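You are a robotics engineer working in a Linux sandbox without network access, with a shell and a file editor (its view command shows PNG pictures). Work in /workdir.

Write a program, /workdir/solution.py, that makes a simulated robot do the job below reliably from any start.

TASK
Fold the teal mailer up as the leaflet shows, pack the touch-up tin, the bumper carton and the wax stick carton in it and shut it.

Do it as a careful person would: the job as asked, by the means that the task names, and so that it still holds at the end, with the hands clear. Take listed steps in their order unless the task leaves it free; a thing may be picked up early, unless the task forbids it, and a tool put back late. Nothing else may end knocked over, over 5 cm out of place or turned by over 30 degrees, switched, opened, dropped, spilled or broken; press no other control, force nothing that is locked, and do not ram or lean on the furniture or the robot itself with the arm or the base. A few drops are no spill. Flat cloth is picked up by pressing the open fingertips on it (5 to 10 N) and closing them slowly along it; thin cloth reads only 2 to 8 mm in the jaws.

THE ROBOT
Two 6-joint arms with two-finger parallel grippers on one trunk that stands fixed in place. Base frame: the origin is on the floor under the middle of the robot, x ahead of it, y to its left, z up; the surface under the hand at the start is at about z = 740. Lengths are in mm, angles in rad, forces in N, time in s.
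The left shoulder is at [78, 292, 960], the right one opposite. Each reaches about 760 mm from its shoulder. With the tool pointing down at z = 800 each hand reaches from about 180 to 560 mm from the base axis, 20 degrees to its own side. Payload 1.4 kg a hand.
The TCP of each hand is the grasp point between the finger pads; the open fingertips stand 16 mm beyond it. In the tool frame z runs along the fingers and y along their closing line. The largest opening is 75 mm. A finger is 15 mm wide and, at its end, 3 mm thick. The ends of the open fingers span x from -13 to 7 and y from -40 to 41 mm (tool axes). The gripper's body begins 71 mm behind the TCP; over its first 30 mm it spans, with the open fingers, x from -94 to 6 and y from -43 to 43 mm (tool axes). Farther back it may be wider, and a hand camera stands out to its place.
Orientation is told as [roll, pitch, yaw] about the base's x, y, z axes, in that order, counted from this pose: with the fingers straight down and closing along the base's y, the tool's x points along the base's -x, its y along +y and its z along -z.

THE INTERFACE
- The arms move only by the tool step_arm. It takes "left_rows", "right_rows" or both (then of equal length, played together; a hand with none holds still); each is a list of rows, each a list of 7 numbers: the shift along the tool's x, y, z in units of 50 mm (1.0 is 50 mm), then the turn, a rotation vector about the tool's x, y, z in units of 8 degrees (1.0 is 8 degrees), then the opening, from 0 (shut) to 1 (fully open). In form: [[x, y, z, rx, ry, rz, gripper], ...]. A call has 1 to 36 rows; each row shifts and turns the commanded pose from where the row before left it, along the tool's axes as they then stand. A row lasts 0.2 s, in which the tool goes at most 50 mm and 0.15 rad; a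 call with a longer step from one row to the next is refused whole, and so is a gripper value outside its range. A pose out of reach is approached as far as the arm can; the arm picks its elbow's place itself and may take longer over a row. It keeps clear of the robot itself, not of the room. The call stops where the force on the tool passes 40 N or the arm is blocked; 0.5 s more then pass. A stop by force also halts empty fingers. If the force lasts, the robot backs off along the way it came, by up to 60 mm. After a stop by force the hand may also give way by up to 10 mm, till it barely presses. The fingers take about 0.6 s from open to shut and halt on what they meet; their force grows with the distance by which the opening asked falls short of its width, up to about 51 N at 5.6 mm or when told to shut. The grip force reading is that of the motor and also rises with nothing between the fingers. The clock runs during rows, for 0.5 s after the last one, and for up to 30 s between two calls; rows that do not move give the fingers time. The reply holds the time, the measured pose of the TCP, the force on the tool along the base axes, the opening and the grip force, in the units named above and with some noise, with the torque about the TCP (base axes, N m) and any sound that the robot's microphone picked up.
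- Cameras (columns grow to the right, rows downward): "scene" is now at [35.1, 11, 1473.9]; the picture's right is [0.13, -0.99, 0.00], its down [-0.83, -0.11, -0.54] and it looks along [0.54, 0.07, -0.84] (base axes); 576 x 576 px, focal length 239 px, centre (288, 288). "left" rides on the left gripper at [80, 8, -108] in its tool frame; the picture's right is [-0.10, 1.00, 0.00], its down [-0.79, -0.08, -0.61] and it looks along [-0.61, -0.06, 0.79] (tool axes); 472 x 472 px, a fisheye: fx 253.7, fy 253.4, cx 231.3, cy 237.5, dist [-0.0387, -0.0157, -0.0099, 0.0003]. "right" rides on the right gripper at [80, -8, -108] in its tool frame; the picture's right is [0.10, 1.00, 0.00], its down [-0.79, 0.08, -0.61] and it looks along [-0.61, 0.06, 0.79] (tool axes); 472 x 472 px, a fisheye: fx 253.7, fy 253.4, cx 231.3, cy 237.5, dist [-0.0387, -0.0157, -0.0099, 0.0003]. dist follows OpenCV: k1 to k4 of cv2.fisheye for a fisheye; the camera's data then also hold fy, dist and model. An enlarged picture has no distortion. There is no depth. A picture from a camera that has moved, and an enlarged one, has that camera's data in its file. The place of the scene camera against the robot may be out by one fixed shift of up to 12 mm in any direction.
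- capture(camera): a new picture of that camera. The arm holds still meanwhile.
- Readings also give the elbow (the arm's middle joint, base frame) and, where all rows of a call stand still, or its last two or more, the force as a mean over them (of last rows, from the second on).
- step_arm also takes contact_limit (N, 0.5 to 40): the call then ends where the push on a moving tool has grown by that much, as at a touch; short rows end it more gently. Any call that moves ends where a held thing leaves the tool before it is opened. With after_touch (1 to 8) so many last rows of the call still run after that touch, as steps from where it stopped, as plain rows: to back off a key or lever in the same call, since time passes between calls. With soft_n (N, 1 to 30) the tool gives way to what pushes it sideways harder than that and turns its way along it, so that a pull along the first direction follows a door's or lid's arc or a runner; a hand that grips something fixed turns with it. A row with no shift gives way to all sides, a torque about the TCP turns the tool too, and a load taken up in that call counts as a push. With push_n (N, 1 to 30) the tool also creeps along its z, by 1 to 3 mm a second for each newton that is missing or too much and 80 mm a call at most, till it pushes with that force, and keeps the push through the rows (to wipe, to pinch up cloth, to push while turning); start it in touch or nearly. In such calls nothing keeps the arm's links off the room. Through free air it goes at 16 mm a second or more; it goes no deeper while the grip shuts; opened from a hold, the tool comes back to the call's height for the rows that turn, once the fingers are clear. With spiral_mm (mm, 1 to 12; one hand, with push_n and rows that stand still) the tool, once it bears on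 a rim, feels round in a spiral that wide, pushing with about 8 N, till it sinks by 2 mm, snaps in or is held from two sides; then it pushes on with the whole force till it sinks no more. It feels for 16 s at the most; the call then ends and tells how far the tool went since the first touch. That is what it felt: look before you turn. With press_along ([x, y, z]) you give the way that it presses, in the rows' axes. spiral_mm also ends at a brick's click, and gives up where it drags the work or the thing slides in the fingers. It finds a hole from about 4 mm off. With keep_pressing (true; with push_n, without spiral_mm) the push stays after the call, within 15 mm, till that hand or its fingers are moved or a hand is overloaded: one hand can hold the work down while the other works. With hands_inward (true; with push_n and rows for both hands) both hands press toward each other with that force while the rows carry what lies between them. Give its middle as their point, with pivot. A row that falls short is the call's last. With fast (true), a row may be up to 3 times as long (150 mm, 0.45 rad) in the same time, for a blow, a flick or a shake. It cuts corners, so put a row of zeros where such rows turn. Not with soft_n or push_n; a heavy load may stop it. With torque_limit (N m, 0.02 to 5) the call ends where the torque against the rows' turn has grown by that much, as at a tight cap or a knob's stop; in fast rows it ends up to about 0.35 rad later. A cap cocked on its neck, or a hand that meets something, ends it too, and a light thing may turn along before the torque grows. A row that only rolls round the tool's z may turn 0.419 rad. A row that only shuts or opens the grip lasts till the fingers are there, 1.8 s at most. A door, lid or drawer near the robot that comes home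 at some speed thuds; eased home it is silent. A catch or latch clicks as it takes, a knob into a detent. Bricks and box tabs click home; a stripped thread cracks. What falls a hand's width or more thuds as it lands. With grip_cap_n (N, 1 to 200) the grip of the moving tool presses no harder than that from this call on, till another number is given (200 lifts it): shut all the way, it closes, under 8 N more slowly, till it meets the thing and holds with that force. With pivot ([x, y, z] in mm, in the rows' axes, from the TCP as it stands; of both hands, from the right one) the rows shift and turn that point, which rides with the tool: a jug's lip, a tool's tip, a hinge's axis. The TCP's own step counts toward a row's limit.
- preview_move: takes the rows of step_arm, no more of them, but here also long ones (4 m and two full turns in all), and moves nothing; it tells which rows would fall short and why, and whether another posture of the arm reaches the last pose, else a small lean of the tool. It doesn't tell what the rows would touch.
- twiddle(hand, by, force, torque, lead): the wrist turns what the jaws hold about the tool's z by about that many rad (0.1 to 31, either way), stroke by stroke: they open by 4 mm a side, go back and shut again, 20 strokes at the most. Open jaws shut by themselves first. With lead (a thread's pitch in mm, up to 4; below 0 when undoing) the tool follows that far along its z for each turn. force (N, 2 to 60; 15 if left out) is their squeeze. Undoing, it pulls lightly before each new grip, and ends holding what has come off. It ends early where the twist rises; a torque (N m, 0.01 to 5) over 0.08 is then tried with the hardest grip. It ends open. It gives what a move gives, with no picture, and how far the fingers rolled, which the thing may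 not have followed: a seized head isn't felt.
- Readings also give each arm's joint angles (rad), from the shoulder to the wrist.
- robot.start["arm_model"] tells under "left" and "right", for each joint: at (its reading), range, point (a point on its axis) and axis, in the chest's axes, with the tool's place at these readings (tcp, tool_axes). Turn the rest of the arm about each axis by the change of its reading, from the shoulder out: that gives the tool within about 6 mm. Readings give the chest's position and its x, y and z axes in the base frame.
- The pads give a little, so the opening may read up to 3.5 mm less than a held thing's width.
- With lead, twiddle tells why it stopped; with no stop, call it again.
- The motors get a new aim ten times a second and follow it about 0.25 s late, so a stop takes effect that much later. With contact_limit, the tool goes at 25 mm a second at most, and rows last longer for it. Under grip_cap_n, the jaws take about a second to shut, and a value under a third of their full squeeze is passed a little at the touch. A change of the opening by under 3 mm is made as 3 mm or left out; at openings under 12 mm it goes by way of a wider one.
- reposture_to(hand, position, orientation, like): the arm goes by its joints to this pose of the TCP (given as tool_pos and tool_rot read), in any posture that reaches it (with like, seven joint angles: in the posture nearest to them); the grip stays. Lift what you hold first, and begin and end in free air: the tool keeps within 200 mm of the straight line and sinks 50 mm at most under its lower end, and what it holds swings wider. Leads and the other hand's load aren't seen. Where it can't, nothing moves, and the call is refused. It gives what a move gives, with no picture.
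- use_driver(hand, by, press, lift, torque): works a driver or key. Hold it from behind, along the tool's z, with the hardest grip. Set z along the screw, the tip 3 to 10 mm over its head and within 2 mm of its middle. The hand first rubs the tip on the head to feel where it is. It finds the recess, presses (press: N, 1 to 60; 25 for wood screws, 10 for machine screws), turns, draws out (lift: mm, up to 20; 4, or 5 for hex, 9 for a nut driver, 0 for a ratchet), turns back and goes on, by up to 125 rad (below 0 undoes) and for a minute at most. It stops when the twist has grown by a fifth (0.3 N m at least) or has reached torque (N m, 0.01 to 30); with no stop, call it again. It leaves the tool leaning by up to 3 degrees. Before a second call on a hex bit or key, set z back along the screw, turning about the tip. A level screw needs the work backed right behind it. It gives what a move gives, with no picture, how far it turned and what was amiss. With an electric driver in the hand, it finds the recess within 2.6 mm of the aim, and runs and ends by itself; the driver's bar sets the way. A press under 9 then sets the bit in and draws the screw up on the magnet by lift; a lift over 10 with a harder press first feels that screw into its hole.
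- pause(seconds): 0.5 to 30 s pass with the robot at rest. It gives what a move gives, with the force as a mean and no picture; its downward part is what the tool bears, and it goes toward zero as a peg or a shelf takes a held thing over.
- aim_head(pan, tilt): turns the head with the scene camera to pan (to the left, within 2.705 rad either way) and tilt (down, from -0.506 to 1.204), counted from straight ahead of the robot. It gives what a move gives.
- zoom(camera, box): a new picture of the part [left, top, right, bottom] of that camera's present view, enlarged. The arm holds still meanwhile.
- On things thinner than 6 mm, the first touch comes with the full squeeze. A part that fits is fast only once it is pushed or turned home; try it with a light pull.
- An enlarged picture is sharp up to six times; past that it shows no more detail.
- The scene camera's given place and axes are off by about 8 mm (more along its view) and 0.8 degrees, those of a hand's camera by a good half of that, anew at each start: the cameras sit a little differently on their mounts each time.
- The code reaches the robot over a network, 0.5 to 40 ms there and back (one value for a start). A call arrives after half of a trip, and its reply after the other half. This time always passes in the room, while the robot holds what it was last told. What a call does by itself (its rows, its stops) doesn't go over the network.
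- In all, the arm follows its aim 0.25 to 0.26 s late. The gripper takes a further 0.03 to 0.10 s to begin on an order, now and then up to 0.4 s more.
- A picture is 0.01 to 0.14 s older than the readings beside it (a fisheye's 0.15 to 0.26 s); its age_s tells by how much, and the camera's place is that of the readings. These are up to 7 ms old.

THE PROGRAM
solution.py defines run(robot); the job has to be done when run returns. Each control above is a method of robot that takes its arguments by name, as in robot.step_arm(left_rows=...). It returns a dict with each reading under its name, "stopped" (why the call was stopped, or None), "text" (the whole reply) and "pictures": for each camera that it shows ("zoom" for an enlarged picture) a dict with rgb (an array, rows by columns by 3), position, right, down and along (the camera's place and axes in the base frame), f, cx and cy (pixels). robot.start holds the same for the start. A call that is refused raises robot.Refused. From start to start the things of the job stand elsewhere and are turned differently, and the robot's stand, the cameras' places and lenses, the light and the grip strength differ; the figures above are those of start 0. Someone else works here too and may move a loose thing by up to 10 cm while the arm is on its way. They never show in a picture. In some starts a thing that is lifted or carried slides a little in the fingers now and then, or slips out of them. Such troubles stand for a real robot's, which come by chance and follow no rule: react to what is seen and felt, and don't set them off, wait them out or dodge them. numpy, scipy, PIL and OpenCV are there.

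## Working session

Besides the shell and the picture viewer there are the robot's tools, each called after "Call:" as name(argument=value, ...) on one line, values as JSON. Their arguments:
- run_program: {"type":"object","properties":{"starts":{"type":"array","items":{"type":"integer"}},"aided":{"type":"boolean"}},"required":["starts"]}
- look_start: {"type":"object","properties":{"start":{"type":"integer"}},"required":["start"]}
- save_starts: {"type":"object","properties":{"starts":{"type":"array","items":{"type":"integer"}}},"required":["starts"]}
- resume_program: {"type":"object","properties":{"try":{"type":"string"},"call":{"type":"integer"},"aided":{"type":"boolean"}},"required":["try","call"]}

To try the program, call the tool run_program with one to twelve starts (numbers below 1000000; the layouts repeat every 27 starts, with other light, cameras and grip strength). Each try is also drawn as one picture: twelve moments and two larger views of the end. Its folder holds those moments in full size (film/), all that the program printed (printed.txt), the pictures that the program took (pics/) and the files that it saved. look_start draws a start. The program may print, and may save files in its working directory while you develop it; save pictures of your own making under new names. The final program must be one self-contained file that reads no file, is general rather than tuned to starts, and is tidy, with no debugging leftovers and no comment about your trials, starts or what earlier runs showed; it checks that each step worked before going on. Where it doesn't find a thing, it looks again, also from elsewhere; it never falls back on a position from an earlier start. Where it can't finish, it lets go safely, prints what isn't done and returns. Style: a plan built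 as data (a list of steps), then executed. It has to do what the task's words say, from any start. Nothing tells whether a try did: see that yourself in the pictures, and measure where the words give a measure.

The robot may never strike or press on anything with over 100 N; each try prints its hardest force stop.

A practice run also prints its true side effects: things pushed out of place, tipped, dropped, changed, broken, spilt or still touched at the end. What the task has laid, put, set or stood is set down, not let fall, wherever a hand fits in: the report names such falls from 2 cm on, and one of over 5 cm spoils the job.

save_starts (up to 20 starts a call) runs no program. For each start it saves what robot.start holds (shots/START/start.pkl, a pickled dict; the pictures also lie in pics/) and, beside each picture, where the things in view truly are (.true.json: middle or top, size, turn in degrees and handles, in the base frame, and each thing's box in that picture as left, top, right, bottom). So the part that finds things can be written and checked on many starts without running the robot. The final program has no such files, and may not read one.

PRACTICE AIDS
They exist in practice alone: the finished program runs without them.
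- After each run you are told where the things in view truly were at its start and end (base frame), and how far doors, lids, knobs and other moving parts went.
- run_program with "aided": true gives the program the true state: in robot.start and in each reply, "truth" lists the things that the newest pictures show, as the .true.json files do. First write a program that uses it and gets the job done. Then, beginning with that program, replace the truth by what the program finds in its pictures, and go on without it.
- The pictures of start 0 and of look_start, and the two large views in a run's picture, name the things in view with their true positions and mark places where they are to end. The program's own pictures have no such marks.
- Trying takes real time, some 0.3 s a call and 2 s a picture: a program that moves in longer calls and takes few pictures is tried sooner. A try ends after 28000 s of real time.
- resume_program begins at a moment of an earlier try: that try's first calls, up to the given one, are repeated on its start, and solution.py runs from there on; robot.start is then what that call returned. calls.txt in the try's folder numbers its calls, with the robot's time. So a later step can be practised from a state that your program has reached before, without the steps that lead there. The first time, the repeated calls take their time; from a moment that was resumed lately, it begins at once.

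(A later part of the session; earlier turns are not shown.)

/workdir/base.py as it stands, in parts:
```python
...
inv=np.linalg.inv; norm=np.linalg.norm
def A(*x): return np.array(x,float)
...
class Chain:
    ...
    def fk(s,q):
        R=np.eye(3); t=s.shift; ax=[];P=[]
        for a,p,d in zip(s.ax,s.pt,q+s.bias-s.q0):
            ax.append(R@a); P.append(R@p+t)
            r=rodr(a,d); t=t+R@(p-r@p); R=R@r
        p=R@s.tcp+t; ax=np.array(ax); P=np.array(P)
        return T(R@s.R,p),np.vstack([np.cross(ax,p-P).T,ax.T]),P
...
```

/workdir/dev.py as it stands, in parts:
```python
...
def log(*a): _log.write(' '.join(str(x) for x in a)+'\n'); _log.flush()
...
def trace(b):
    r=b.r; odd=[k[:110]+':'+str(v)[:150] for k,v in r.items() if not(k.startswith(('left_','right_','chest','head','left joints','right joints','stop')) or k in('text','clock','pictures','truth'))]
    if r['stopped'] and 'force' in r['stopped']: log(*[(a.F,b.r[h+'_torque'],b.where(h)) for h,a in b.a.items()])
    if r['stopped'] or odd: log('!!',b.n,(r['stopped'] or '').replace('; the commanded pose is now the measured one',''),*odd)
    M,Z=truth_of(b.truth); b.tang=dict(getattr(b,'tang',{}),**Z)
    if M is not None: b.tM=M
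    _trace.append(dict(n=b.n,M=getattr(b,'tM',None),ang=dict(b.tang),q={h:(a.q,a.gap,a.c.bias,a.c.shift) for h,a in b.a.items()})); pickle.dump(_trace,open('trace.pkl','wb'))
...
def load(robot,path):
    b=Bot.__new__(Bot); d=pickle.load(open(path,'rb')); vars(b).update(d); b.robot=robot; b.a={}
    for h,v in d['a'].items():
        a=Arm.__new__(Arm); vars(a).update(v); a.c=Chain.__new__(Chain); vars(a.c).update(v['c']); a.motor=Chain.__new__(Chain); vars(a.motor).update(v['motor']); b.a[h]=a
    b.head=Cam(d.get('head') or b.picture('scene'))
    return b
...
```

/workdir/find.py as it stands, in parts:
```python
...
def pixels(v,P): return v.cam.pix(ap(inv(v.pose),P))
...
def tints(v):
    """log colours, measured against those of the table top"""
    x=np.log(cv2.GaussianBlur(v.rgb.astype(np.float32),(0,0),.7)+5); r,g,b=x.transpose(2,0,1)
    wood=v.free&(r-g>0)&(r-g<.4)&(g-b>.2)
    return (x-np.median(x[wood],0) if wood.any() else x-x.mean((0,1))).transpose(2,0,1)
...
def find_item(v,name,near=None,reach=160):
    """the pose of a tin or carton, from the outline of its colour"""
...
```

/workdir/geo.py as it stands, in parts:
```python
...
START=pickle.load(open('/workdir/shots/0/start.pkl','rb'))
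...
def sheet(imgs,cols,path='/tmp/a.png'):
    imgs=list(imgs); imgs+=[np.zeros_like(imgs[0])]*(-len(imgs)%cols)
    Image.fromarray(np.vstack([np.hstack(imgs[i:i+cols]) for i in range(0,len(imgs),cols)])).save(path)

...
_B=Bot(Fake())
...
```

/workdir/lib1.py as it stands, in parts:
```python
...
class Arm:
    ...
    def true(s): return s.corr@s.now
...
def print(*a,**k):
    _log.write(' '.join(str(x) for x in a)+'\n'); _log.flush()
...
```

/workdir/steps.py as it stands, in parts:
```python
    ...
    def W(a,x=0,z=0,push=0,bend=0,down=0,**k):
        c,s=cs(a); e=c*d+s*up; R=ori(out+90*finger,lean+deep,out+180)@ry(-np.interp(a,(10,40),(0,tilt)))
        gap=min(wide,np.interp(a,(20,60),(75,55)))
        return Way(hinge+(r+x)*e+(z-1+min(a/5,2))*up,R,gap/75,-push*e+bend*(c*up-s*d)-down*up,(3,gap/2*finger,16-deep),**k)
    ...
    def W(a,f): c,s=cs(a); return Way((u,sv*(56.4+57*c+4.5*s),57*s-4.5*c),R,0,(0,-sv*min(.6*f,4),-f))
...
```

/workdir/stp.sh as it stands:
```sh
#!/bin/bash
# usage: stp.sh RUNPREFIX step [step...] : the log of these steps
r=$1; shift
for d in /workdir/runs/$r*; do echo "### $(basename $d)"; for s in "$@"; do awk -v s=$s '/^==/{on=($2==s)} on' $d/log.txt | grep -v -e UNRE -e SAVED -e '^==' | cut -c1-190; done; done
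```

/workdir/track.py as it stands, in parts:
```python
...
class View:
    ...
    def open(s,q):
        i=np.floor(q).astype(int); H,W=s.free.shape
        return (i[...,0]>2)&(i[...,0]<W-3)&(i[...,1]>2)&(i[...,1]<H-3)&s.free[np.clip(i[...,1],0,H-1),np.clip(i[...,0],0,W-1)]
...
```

View /tmp/a.png

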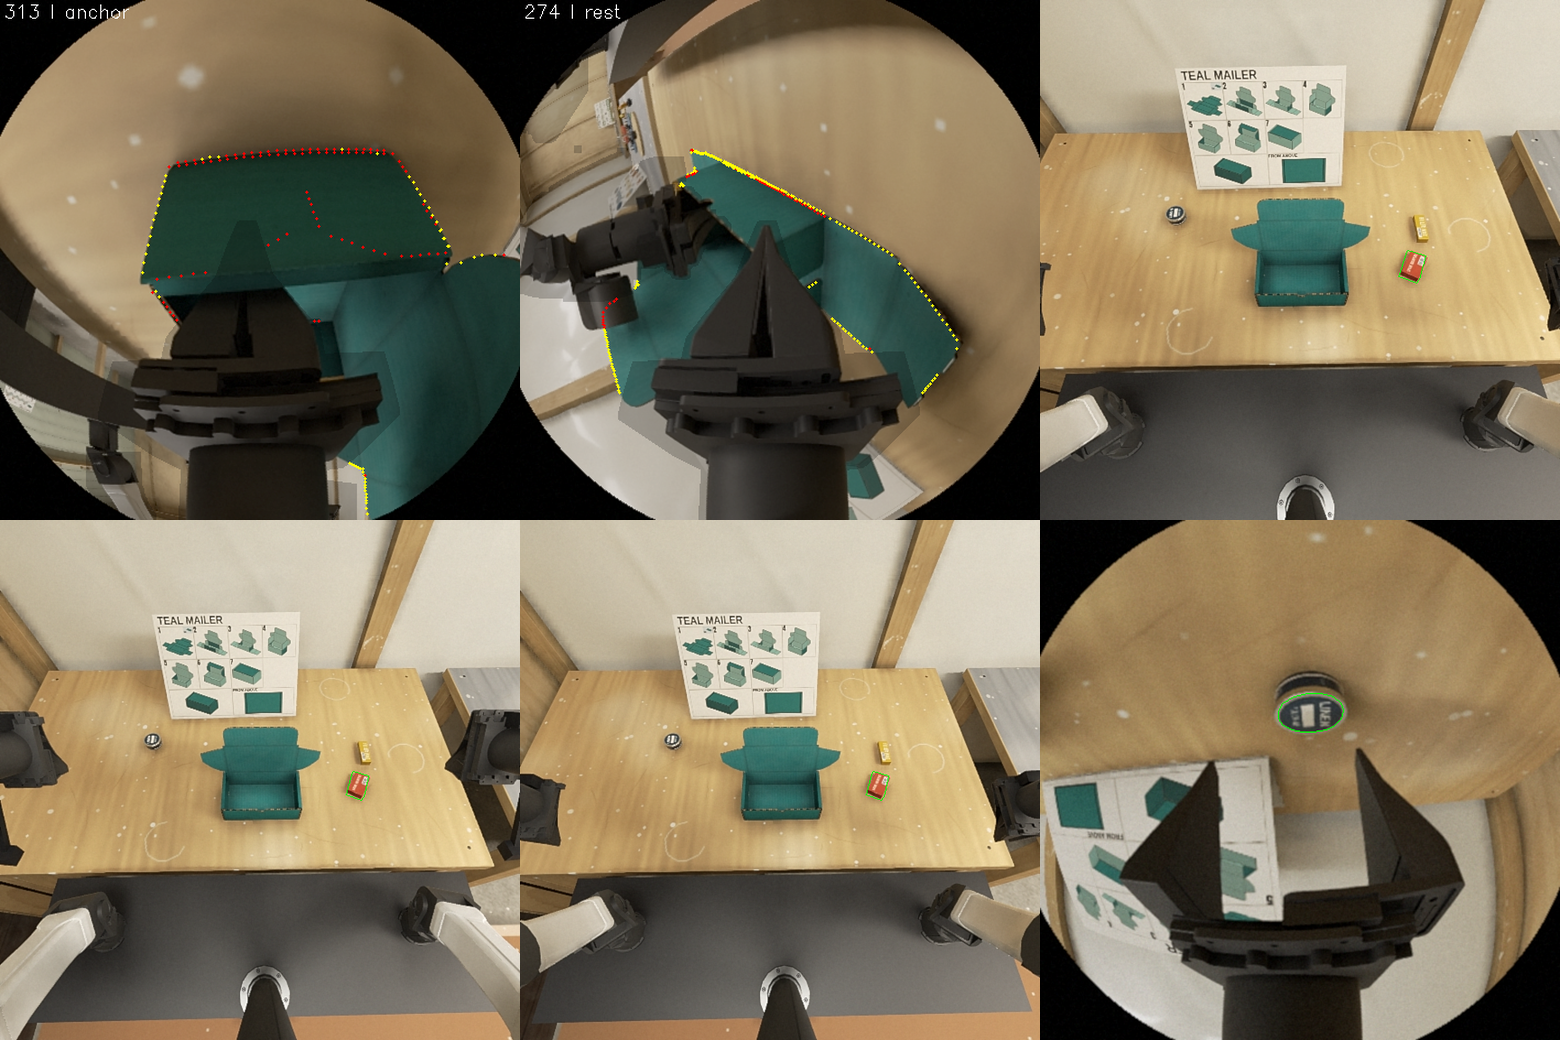

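```bash
cd /workdir && cat tc.py | head -30; rm -f /tmp/a.png; python3 tc.py 094_start3 336 337; python3 - <<'E'
import geo; from geo import *
for run,n in(('094_start3',337),('094_start5',47)):
    tr=pickle.load(open(f'runs/{run}/trace.pkl','rb'))
    for t in tr[-3:]:
        q=t['q']['right'][0]; c=geo._B.a['right'].c; W,J,P=c.fk(q); J=J.copy(); J[:3]/=1000
        print(run,t['n'],q/D,W[:3,3],np.round(norm(inv(J.T)[:3],axis=0),1))
E
tail -3 runs/094_start3/calls.txt | cut -c1-300; cat runs/094_start3/printed.txt | tail -5 | cut -c1-300
```

```text
"""tc.py RUN call [call...] : clearances (and a sketch) of both arms against the true mailer"""
import sys,glob; import geo; from geo import *
d=glob.glob('/workdir/runs/'+sys.argv[1]+'*')[0]; tr={t['n']:t for t in pickle.load(open(d+'/trace.pkl','rb'))}; imgs=[]
for n in sys.argv[2:]:
    t=tr[int(n)]; hands={}
    for h,(q,gap,bias,shift) in t['q'].items():
        c=Chain(START['arm_model'][h]); c.bias=bias; c.shift=shift; hands[h]={k:v for k,v in armparts(h,c,q,gap).items() if k!='upper'}
        cl=clearance(hands[h],t['M'],t['ang'],15); print(n,h,(q/D).round(),*[f'{k[0]}/{abbr(k[1])}={cl[k]:.0f}' for k in sorted(cl,key=cl.get)[:7]])
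    F=faces(t['M'],t['ang'],hands); imgs+=[draw(F,ap(t['M'],(0,0,90)),az,el,230,380,n) for az,el in((270,5),(200,30))]
sheet(imgs,4)
336 left [ 36.  41. 101.  26.  78. -49.] f-1/front=-5 f-2/front=-3 f-0/base=-3 f+0/base=-2 rail/front=5 f-0/front=7 f-2/li=11
336 right [  6.  25. 102.  48.  82.   9.]
337 left [ 36.  41. 101.  27.  78. -49.] f-1/front=-3 f-0/base=-0 f+0/base=-0 f-2/front=-0 rail/front=9 f-0/front=9 f-1/li=13
337 right [-25.  40. 139. -24.  30.   8.] f+0/ri=11 rail/table=12 f-0/ri=14
094_start3 334 [  7.1  32.5 106.6  36.5  82.   10.7] [ 396.6 -226.7  796.9] [2.7 3.8 5.4 4.  0.2 2.7]
094_start3 336 [  5.8  25.5 101.7  47.8  82.1   9.5] [ 397.5 -235.5  857.4] [2.7 3.8 5.6 4.  0.2 2.7]
094_start3 337 [-24.6  40.5 139.2 -23.8  30.4   8.4] [ 371.3 -281.2  759.3] [3.5 4.7 4.6 8.8 1.4 6.4]
094_start5 43 [38.8 54.9 69.1 57.4 92.  -6.2] [396.3 -43.3 785.8] [2.1 4.6 8.3 4.8 0.1 2.1]
094_start5 46 [38.4 57.6 70.2 54.2 91.8 -6.2] [395.9 -46.1 760. ] [2.1 4.5 8.2 4.8 0.1 2.1]
094_start5 47 [ 30.1  27.7 127.9  26.4  92.1 -14.6] [ 282.7 -190.8  757.2] [3.4 4.1 4.6 4.3 0.1 3.4]
335 646.8 s capture
336 648.3 s step_arm
337 652.1 s step_arm
```

View /workdir/runs/094_start3/film.png

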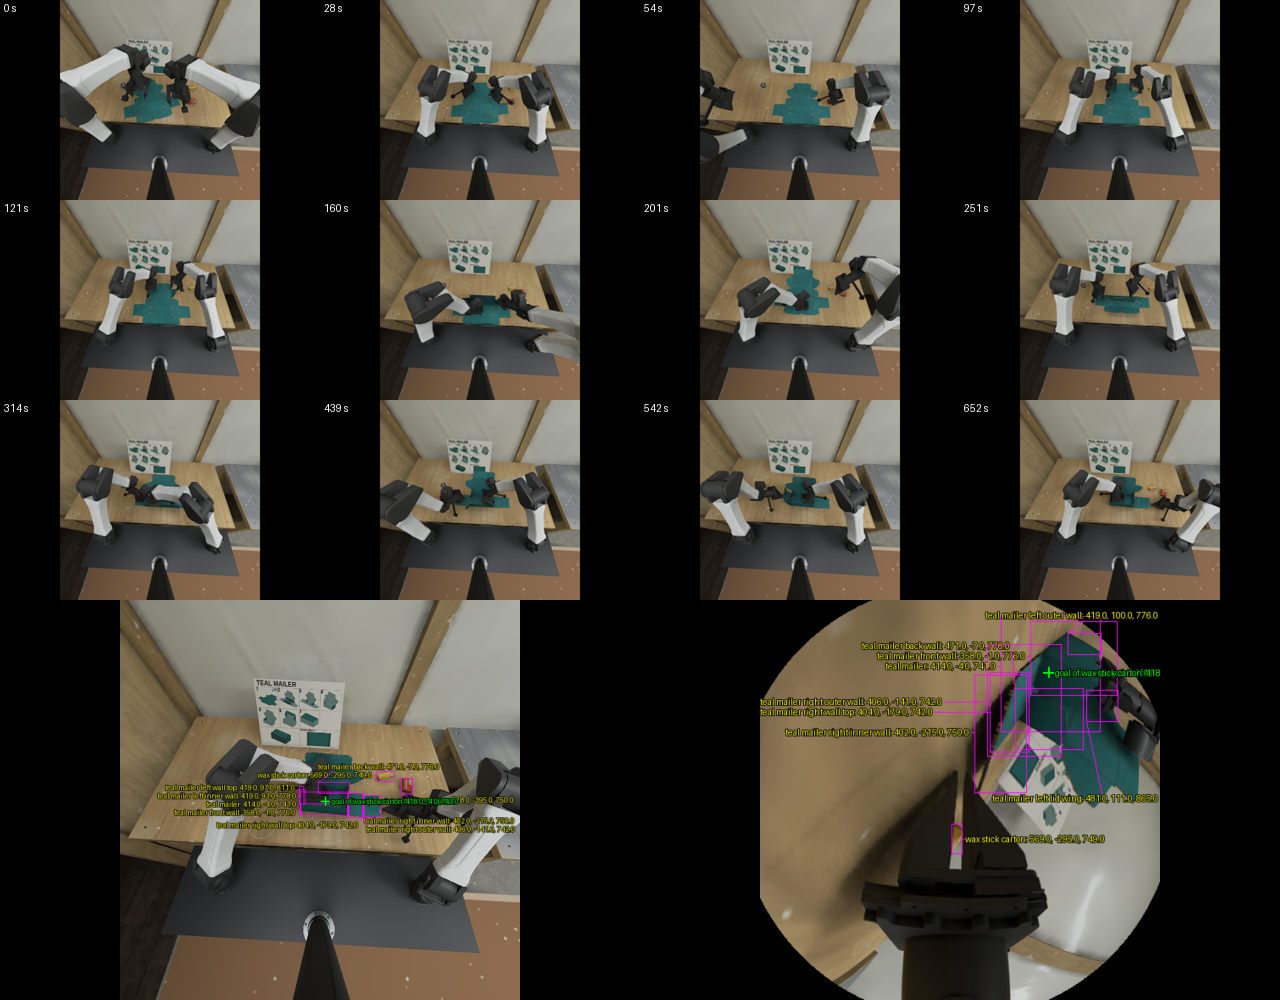

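```bash
cd /workdir && cat > an21.py <<'E'
import geo; from geo import *
import glob
geo.found=lambda *a:None
ims=[]
fs=['runs/094_start4/f022.pkl','runs/094_start4/f023.pkl']+sorted(glob.glob('runs/093_start1/f*.pkl'))[-3:]+sorted(glob.glob('runs/094_start6/f*.pkl'))[-1:]
for f in fs:
    pic,pose,free,name=pickle.load(open(f,'rb')); v=View(pic,pose=pose); v.free=free; X=find_item(v,name)
    r,g,b=tints(v); mask={'tin':b-r>.3,'bumper carton':r-g>.33,'wax stick carton':(g-b>.22)&(np.abs(r-g)<.28)}[name]&v.free
    P={'runs/094_start4':(420,-277,750),'runs/093_start1':(720,-250,750),'runs/094_start6':(400,0,750)}[f[:15]] if X is None else X[:3,3]
    q=pixels(v,A(*P)).astype(int); w=45; s=np.s_[max(q[1]-w,0):q[1]+w,max(q[0]-w,0):q[0]+w]; print(f,name,q,v.rgb.shape)
    ims+=[cv2.resize(v.rgb[s],(260,260),interpolation=0),cv2.resize(np.dstack([mask[s].astype(np.uint8)*255]*3),(260,260),interpolation=0)]
sheet(ims,4)
E
rm -f /tmp/a.png; python3 an21.py; ./stp.sh 093_start1 wax | head -30
```

```text
find bumper carton 5.4 (array([ 417.8, -277. ]), -23)
runs/094_start4/f022.pkl bumper carton [412 294] (576, 576, 3)
find bumper carton 4.7 (array([ 417.9, -277.6]), -22)
runs/094_start4/f023.pkl bumper carton [395 293] (576, 576, 3)
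find tin 9 False
runs/093_start1/f018.pkl tin [610 -32] (576, 576, 3)
find wax stick carton 1.3 (array([ 731.2, -113.2]), -97)
runs/093_start1/f019.pkl wax stick carton [225 120] (472, 472, 3)
find wax stick carton 2.6 (array([ 735.1, -110.2]), 84)
runs/093_start1/f020.pkl wax stick carton [252 159] (472, 472, 3)
find bumper carton 9 False
runs/094_start6/f029.pkl bumper carton [287 316] (576, 576, 3)
### 093_start1
tow wax stick carton 55 [ 410. -320.]
find wax stick carton 1.3 (array([ 731.2, -113.2]), -97)
[429] glance tou[414, 53, 754]-73 bum[506, -394, 750]169 wax[714, -113, 749]85
find wax stick carton 2.6 (array([ 735.1, -110.2]), 84)
[431] glance tou[414, 53, 754]-73 bum[506, -394, 750]169 wax[714, -113, 749]85
!! 433 stopped in row 1 (right hand): the arm was blocked (hand on something outside)
TROUBLE a hand was held up
```

View /tmp/a.png

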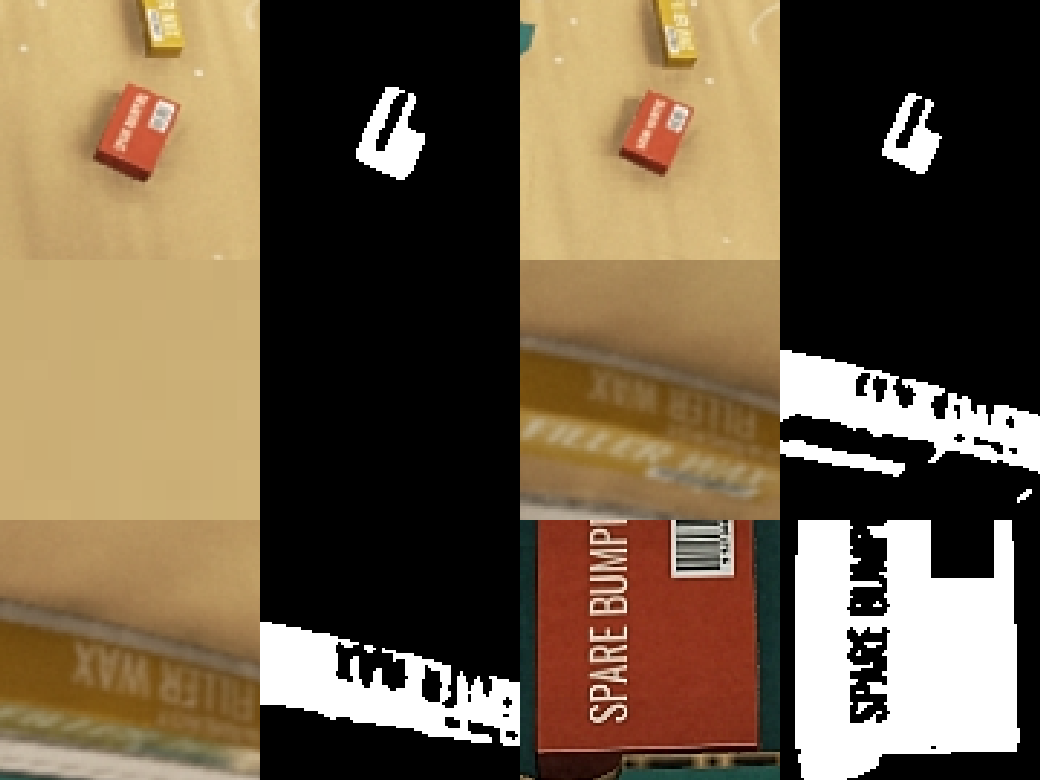

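```bash
cd /workdir && cat > an22.py <<'E'
import geo; from geo import *
import glob
print([k for k in START if k not in('text',)])
ims=[]
for d in('093_start0','094_start6','094_start7','092_start11'):
    f=sorted(glob.glob(f'runs/{d}/f*.pkl'))[-1]
    pic,pose,free,name=pickle.load(open(f,'rb')); v=View(pic,pose=pose); v.free=free
    r,g,b=tints(v); x=np.log(cv2.GaussianBlur(v.rgb.astype(np.float32),(0,0),.7)+5); print(np.round((x[0,0]-A(r[0,0],g[0,0],b[0,0])),2))
    m=np.dstack([(r-g>.33),(g-b>.22)&(np.abs(r-g)<.28),(b-r>.3)&(v.teal<.3)]).astype(np.uint8)*255
    ims+=[cv2.resize(v.rgb,(330,330)),cv2.resize(m,(330,330)),cv2.resize(np.dstack([np.clip(v.hue*400+100,0,255).astype(np.uint8)]*3),(330,330))]
sheet(ims,3)
import json
for s in range(27):
    t=json.load(open(glob.glob(f'shots/{s}/pics/*scene.true.json')[0])); t=t if isinstance(t,list) else t.get('things',t)
    o=[(k['name'][:3],int(norm(A(*k['centre'][:2])-A(60,300*np.sign(k['centre'][1]+(60 if k['name'][0]=='t' else -60))))),int(k['centre'][0]),int(k['centre'][1])) for k in t if k['name'][:3] in('tou','bum','wax')]
    o=[x for x in o if x[1]>570]
    if o: print(s,o)
E
rm -f /tmp/a.png; python3 an22.py
```

```text
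['stopped', 'clock', 'left_tool_pos', 'left_tool_rot', 'left_wrist_force', 'left_torque', 'left_finger_gap', 'left_gripper_force', 'left_joint angles', 'left_elbow', 'right_tool_pos', 'right_tool_rot', 'right_wrist_force', 'right_torque', 'right_finger_gap', 'right_gripper_force', 'right_joint angles', 'right_elbow', 'chest position', 'chest axes', 'head pan, tilt', 'pictures', 'arm_model']
[5.2 5.  4.6]
[5.1 4.9 4.5]
[5.1 4.9 4.5]Traceback (most recent call last):
  File "/workdir/an22.py", line 6, in <module>
    f=sorted(glob.glob(f'runs/{d}/f*.pkl'))[-1]
      ~~~~~~~~~~~~~~~~~~~~~~~~~~~~~~~~~~~~~^^^^
IndexError: list index out of range
```

View /tmp/a.png

```text
The path /tmp/a.png does not exist. Please provide a valid path.
```

```bash
cd /workdir && sed -i "s/,'092_start11'//" an22.py && python3 an22.py | tail -22
```

```text
['stopped', 'clock', 'left_tool_pos', 'left_tool_rot', 'left_wrist_force', 'left_torque', 'left_finger_gap', 'left_gripper_force', 'left_joint angles', 'left_elbow', 'right_tool_pos', 'right_tool_rot', 'right_wrist_force', 'right_torque', 'right_finger_gap', 'right_gripper_force', 'right_joint angles', 'right_elbow', 'chest position', 'chest axes', 'head pan, tilt', 'pictures', 'arm_model']
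[5.2 5.  4.6]
[5.1 4.9 4.5]
[5.1 4.9 4.5]
0 [('tou', 600, 645, 437), ('bum', 598, 640, -152)]
1 [('wax', 680, 714, -113)]
5 [('bum', 580, 548, 14)]
6 [('wax', 587, 647, -328)]
7 [('wax', 595, 586, -21)]
12 [('tou', 634, 694, 330), ('wax', 640, 651, -54)]
13 [('wax', 609, 659, -190)]
14 [('bum', 624, 680, -373)]
16 [('wax', 582, 641, -254)]
17 [('tou', 609, 659, 185), ('wax', 571, 627, -228)]
19 [('wax', 617, 676, -259)]
21 [('wax', 592, 647, -384)]
```

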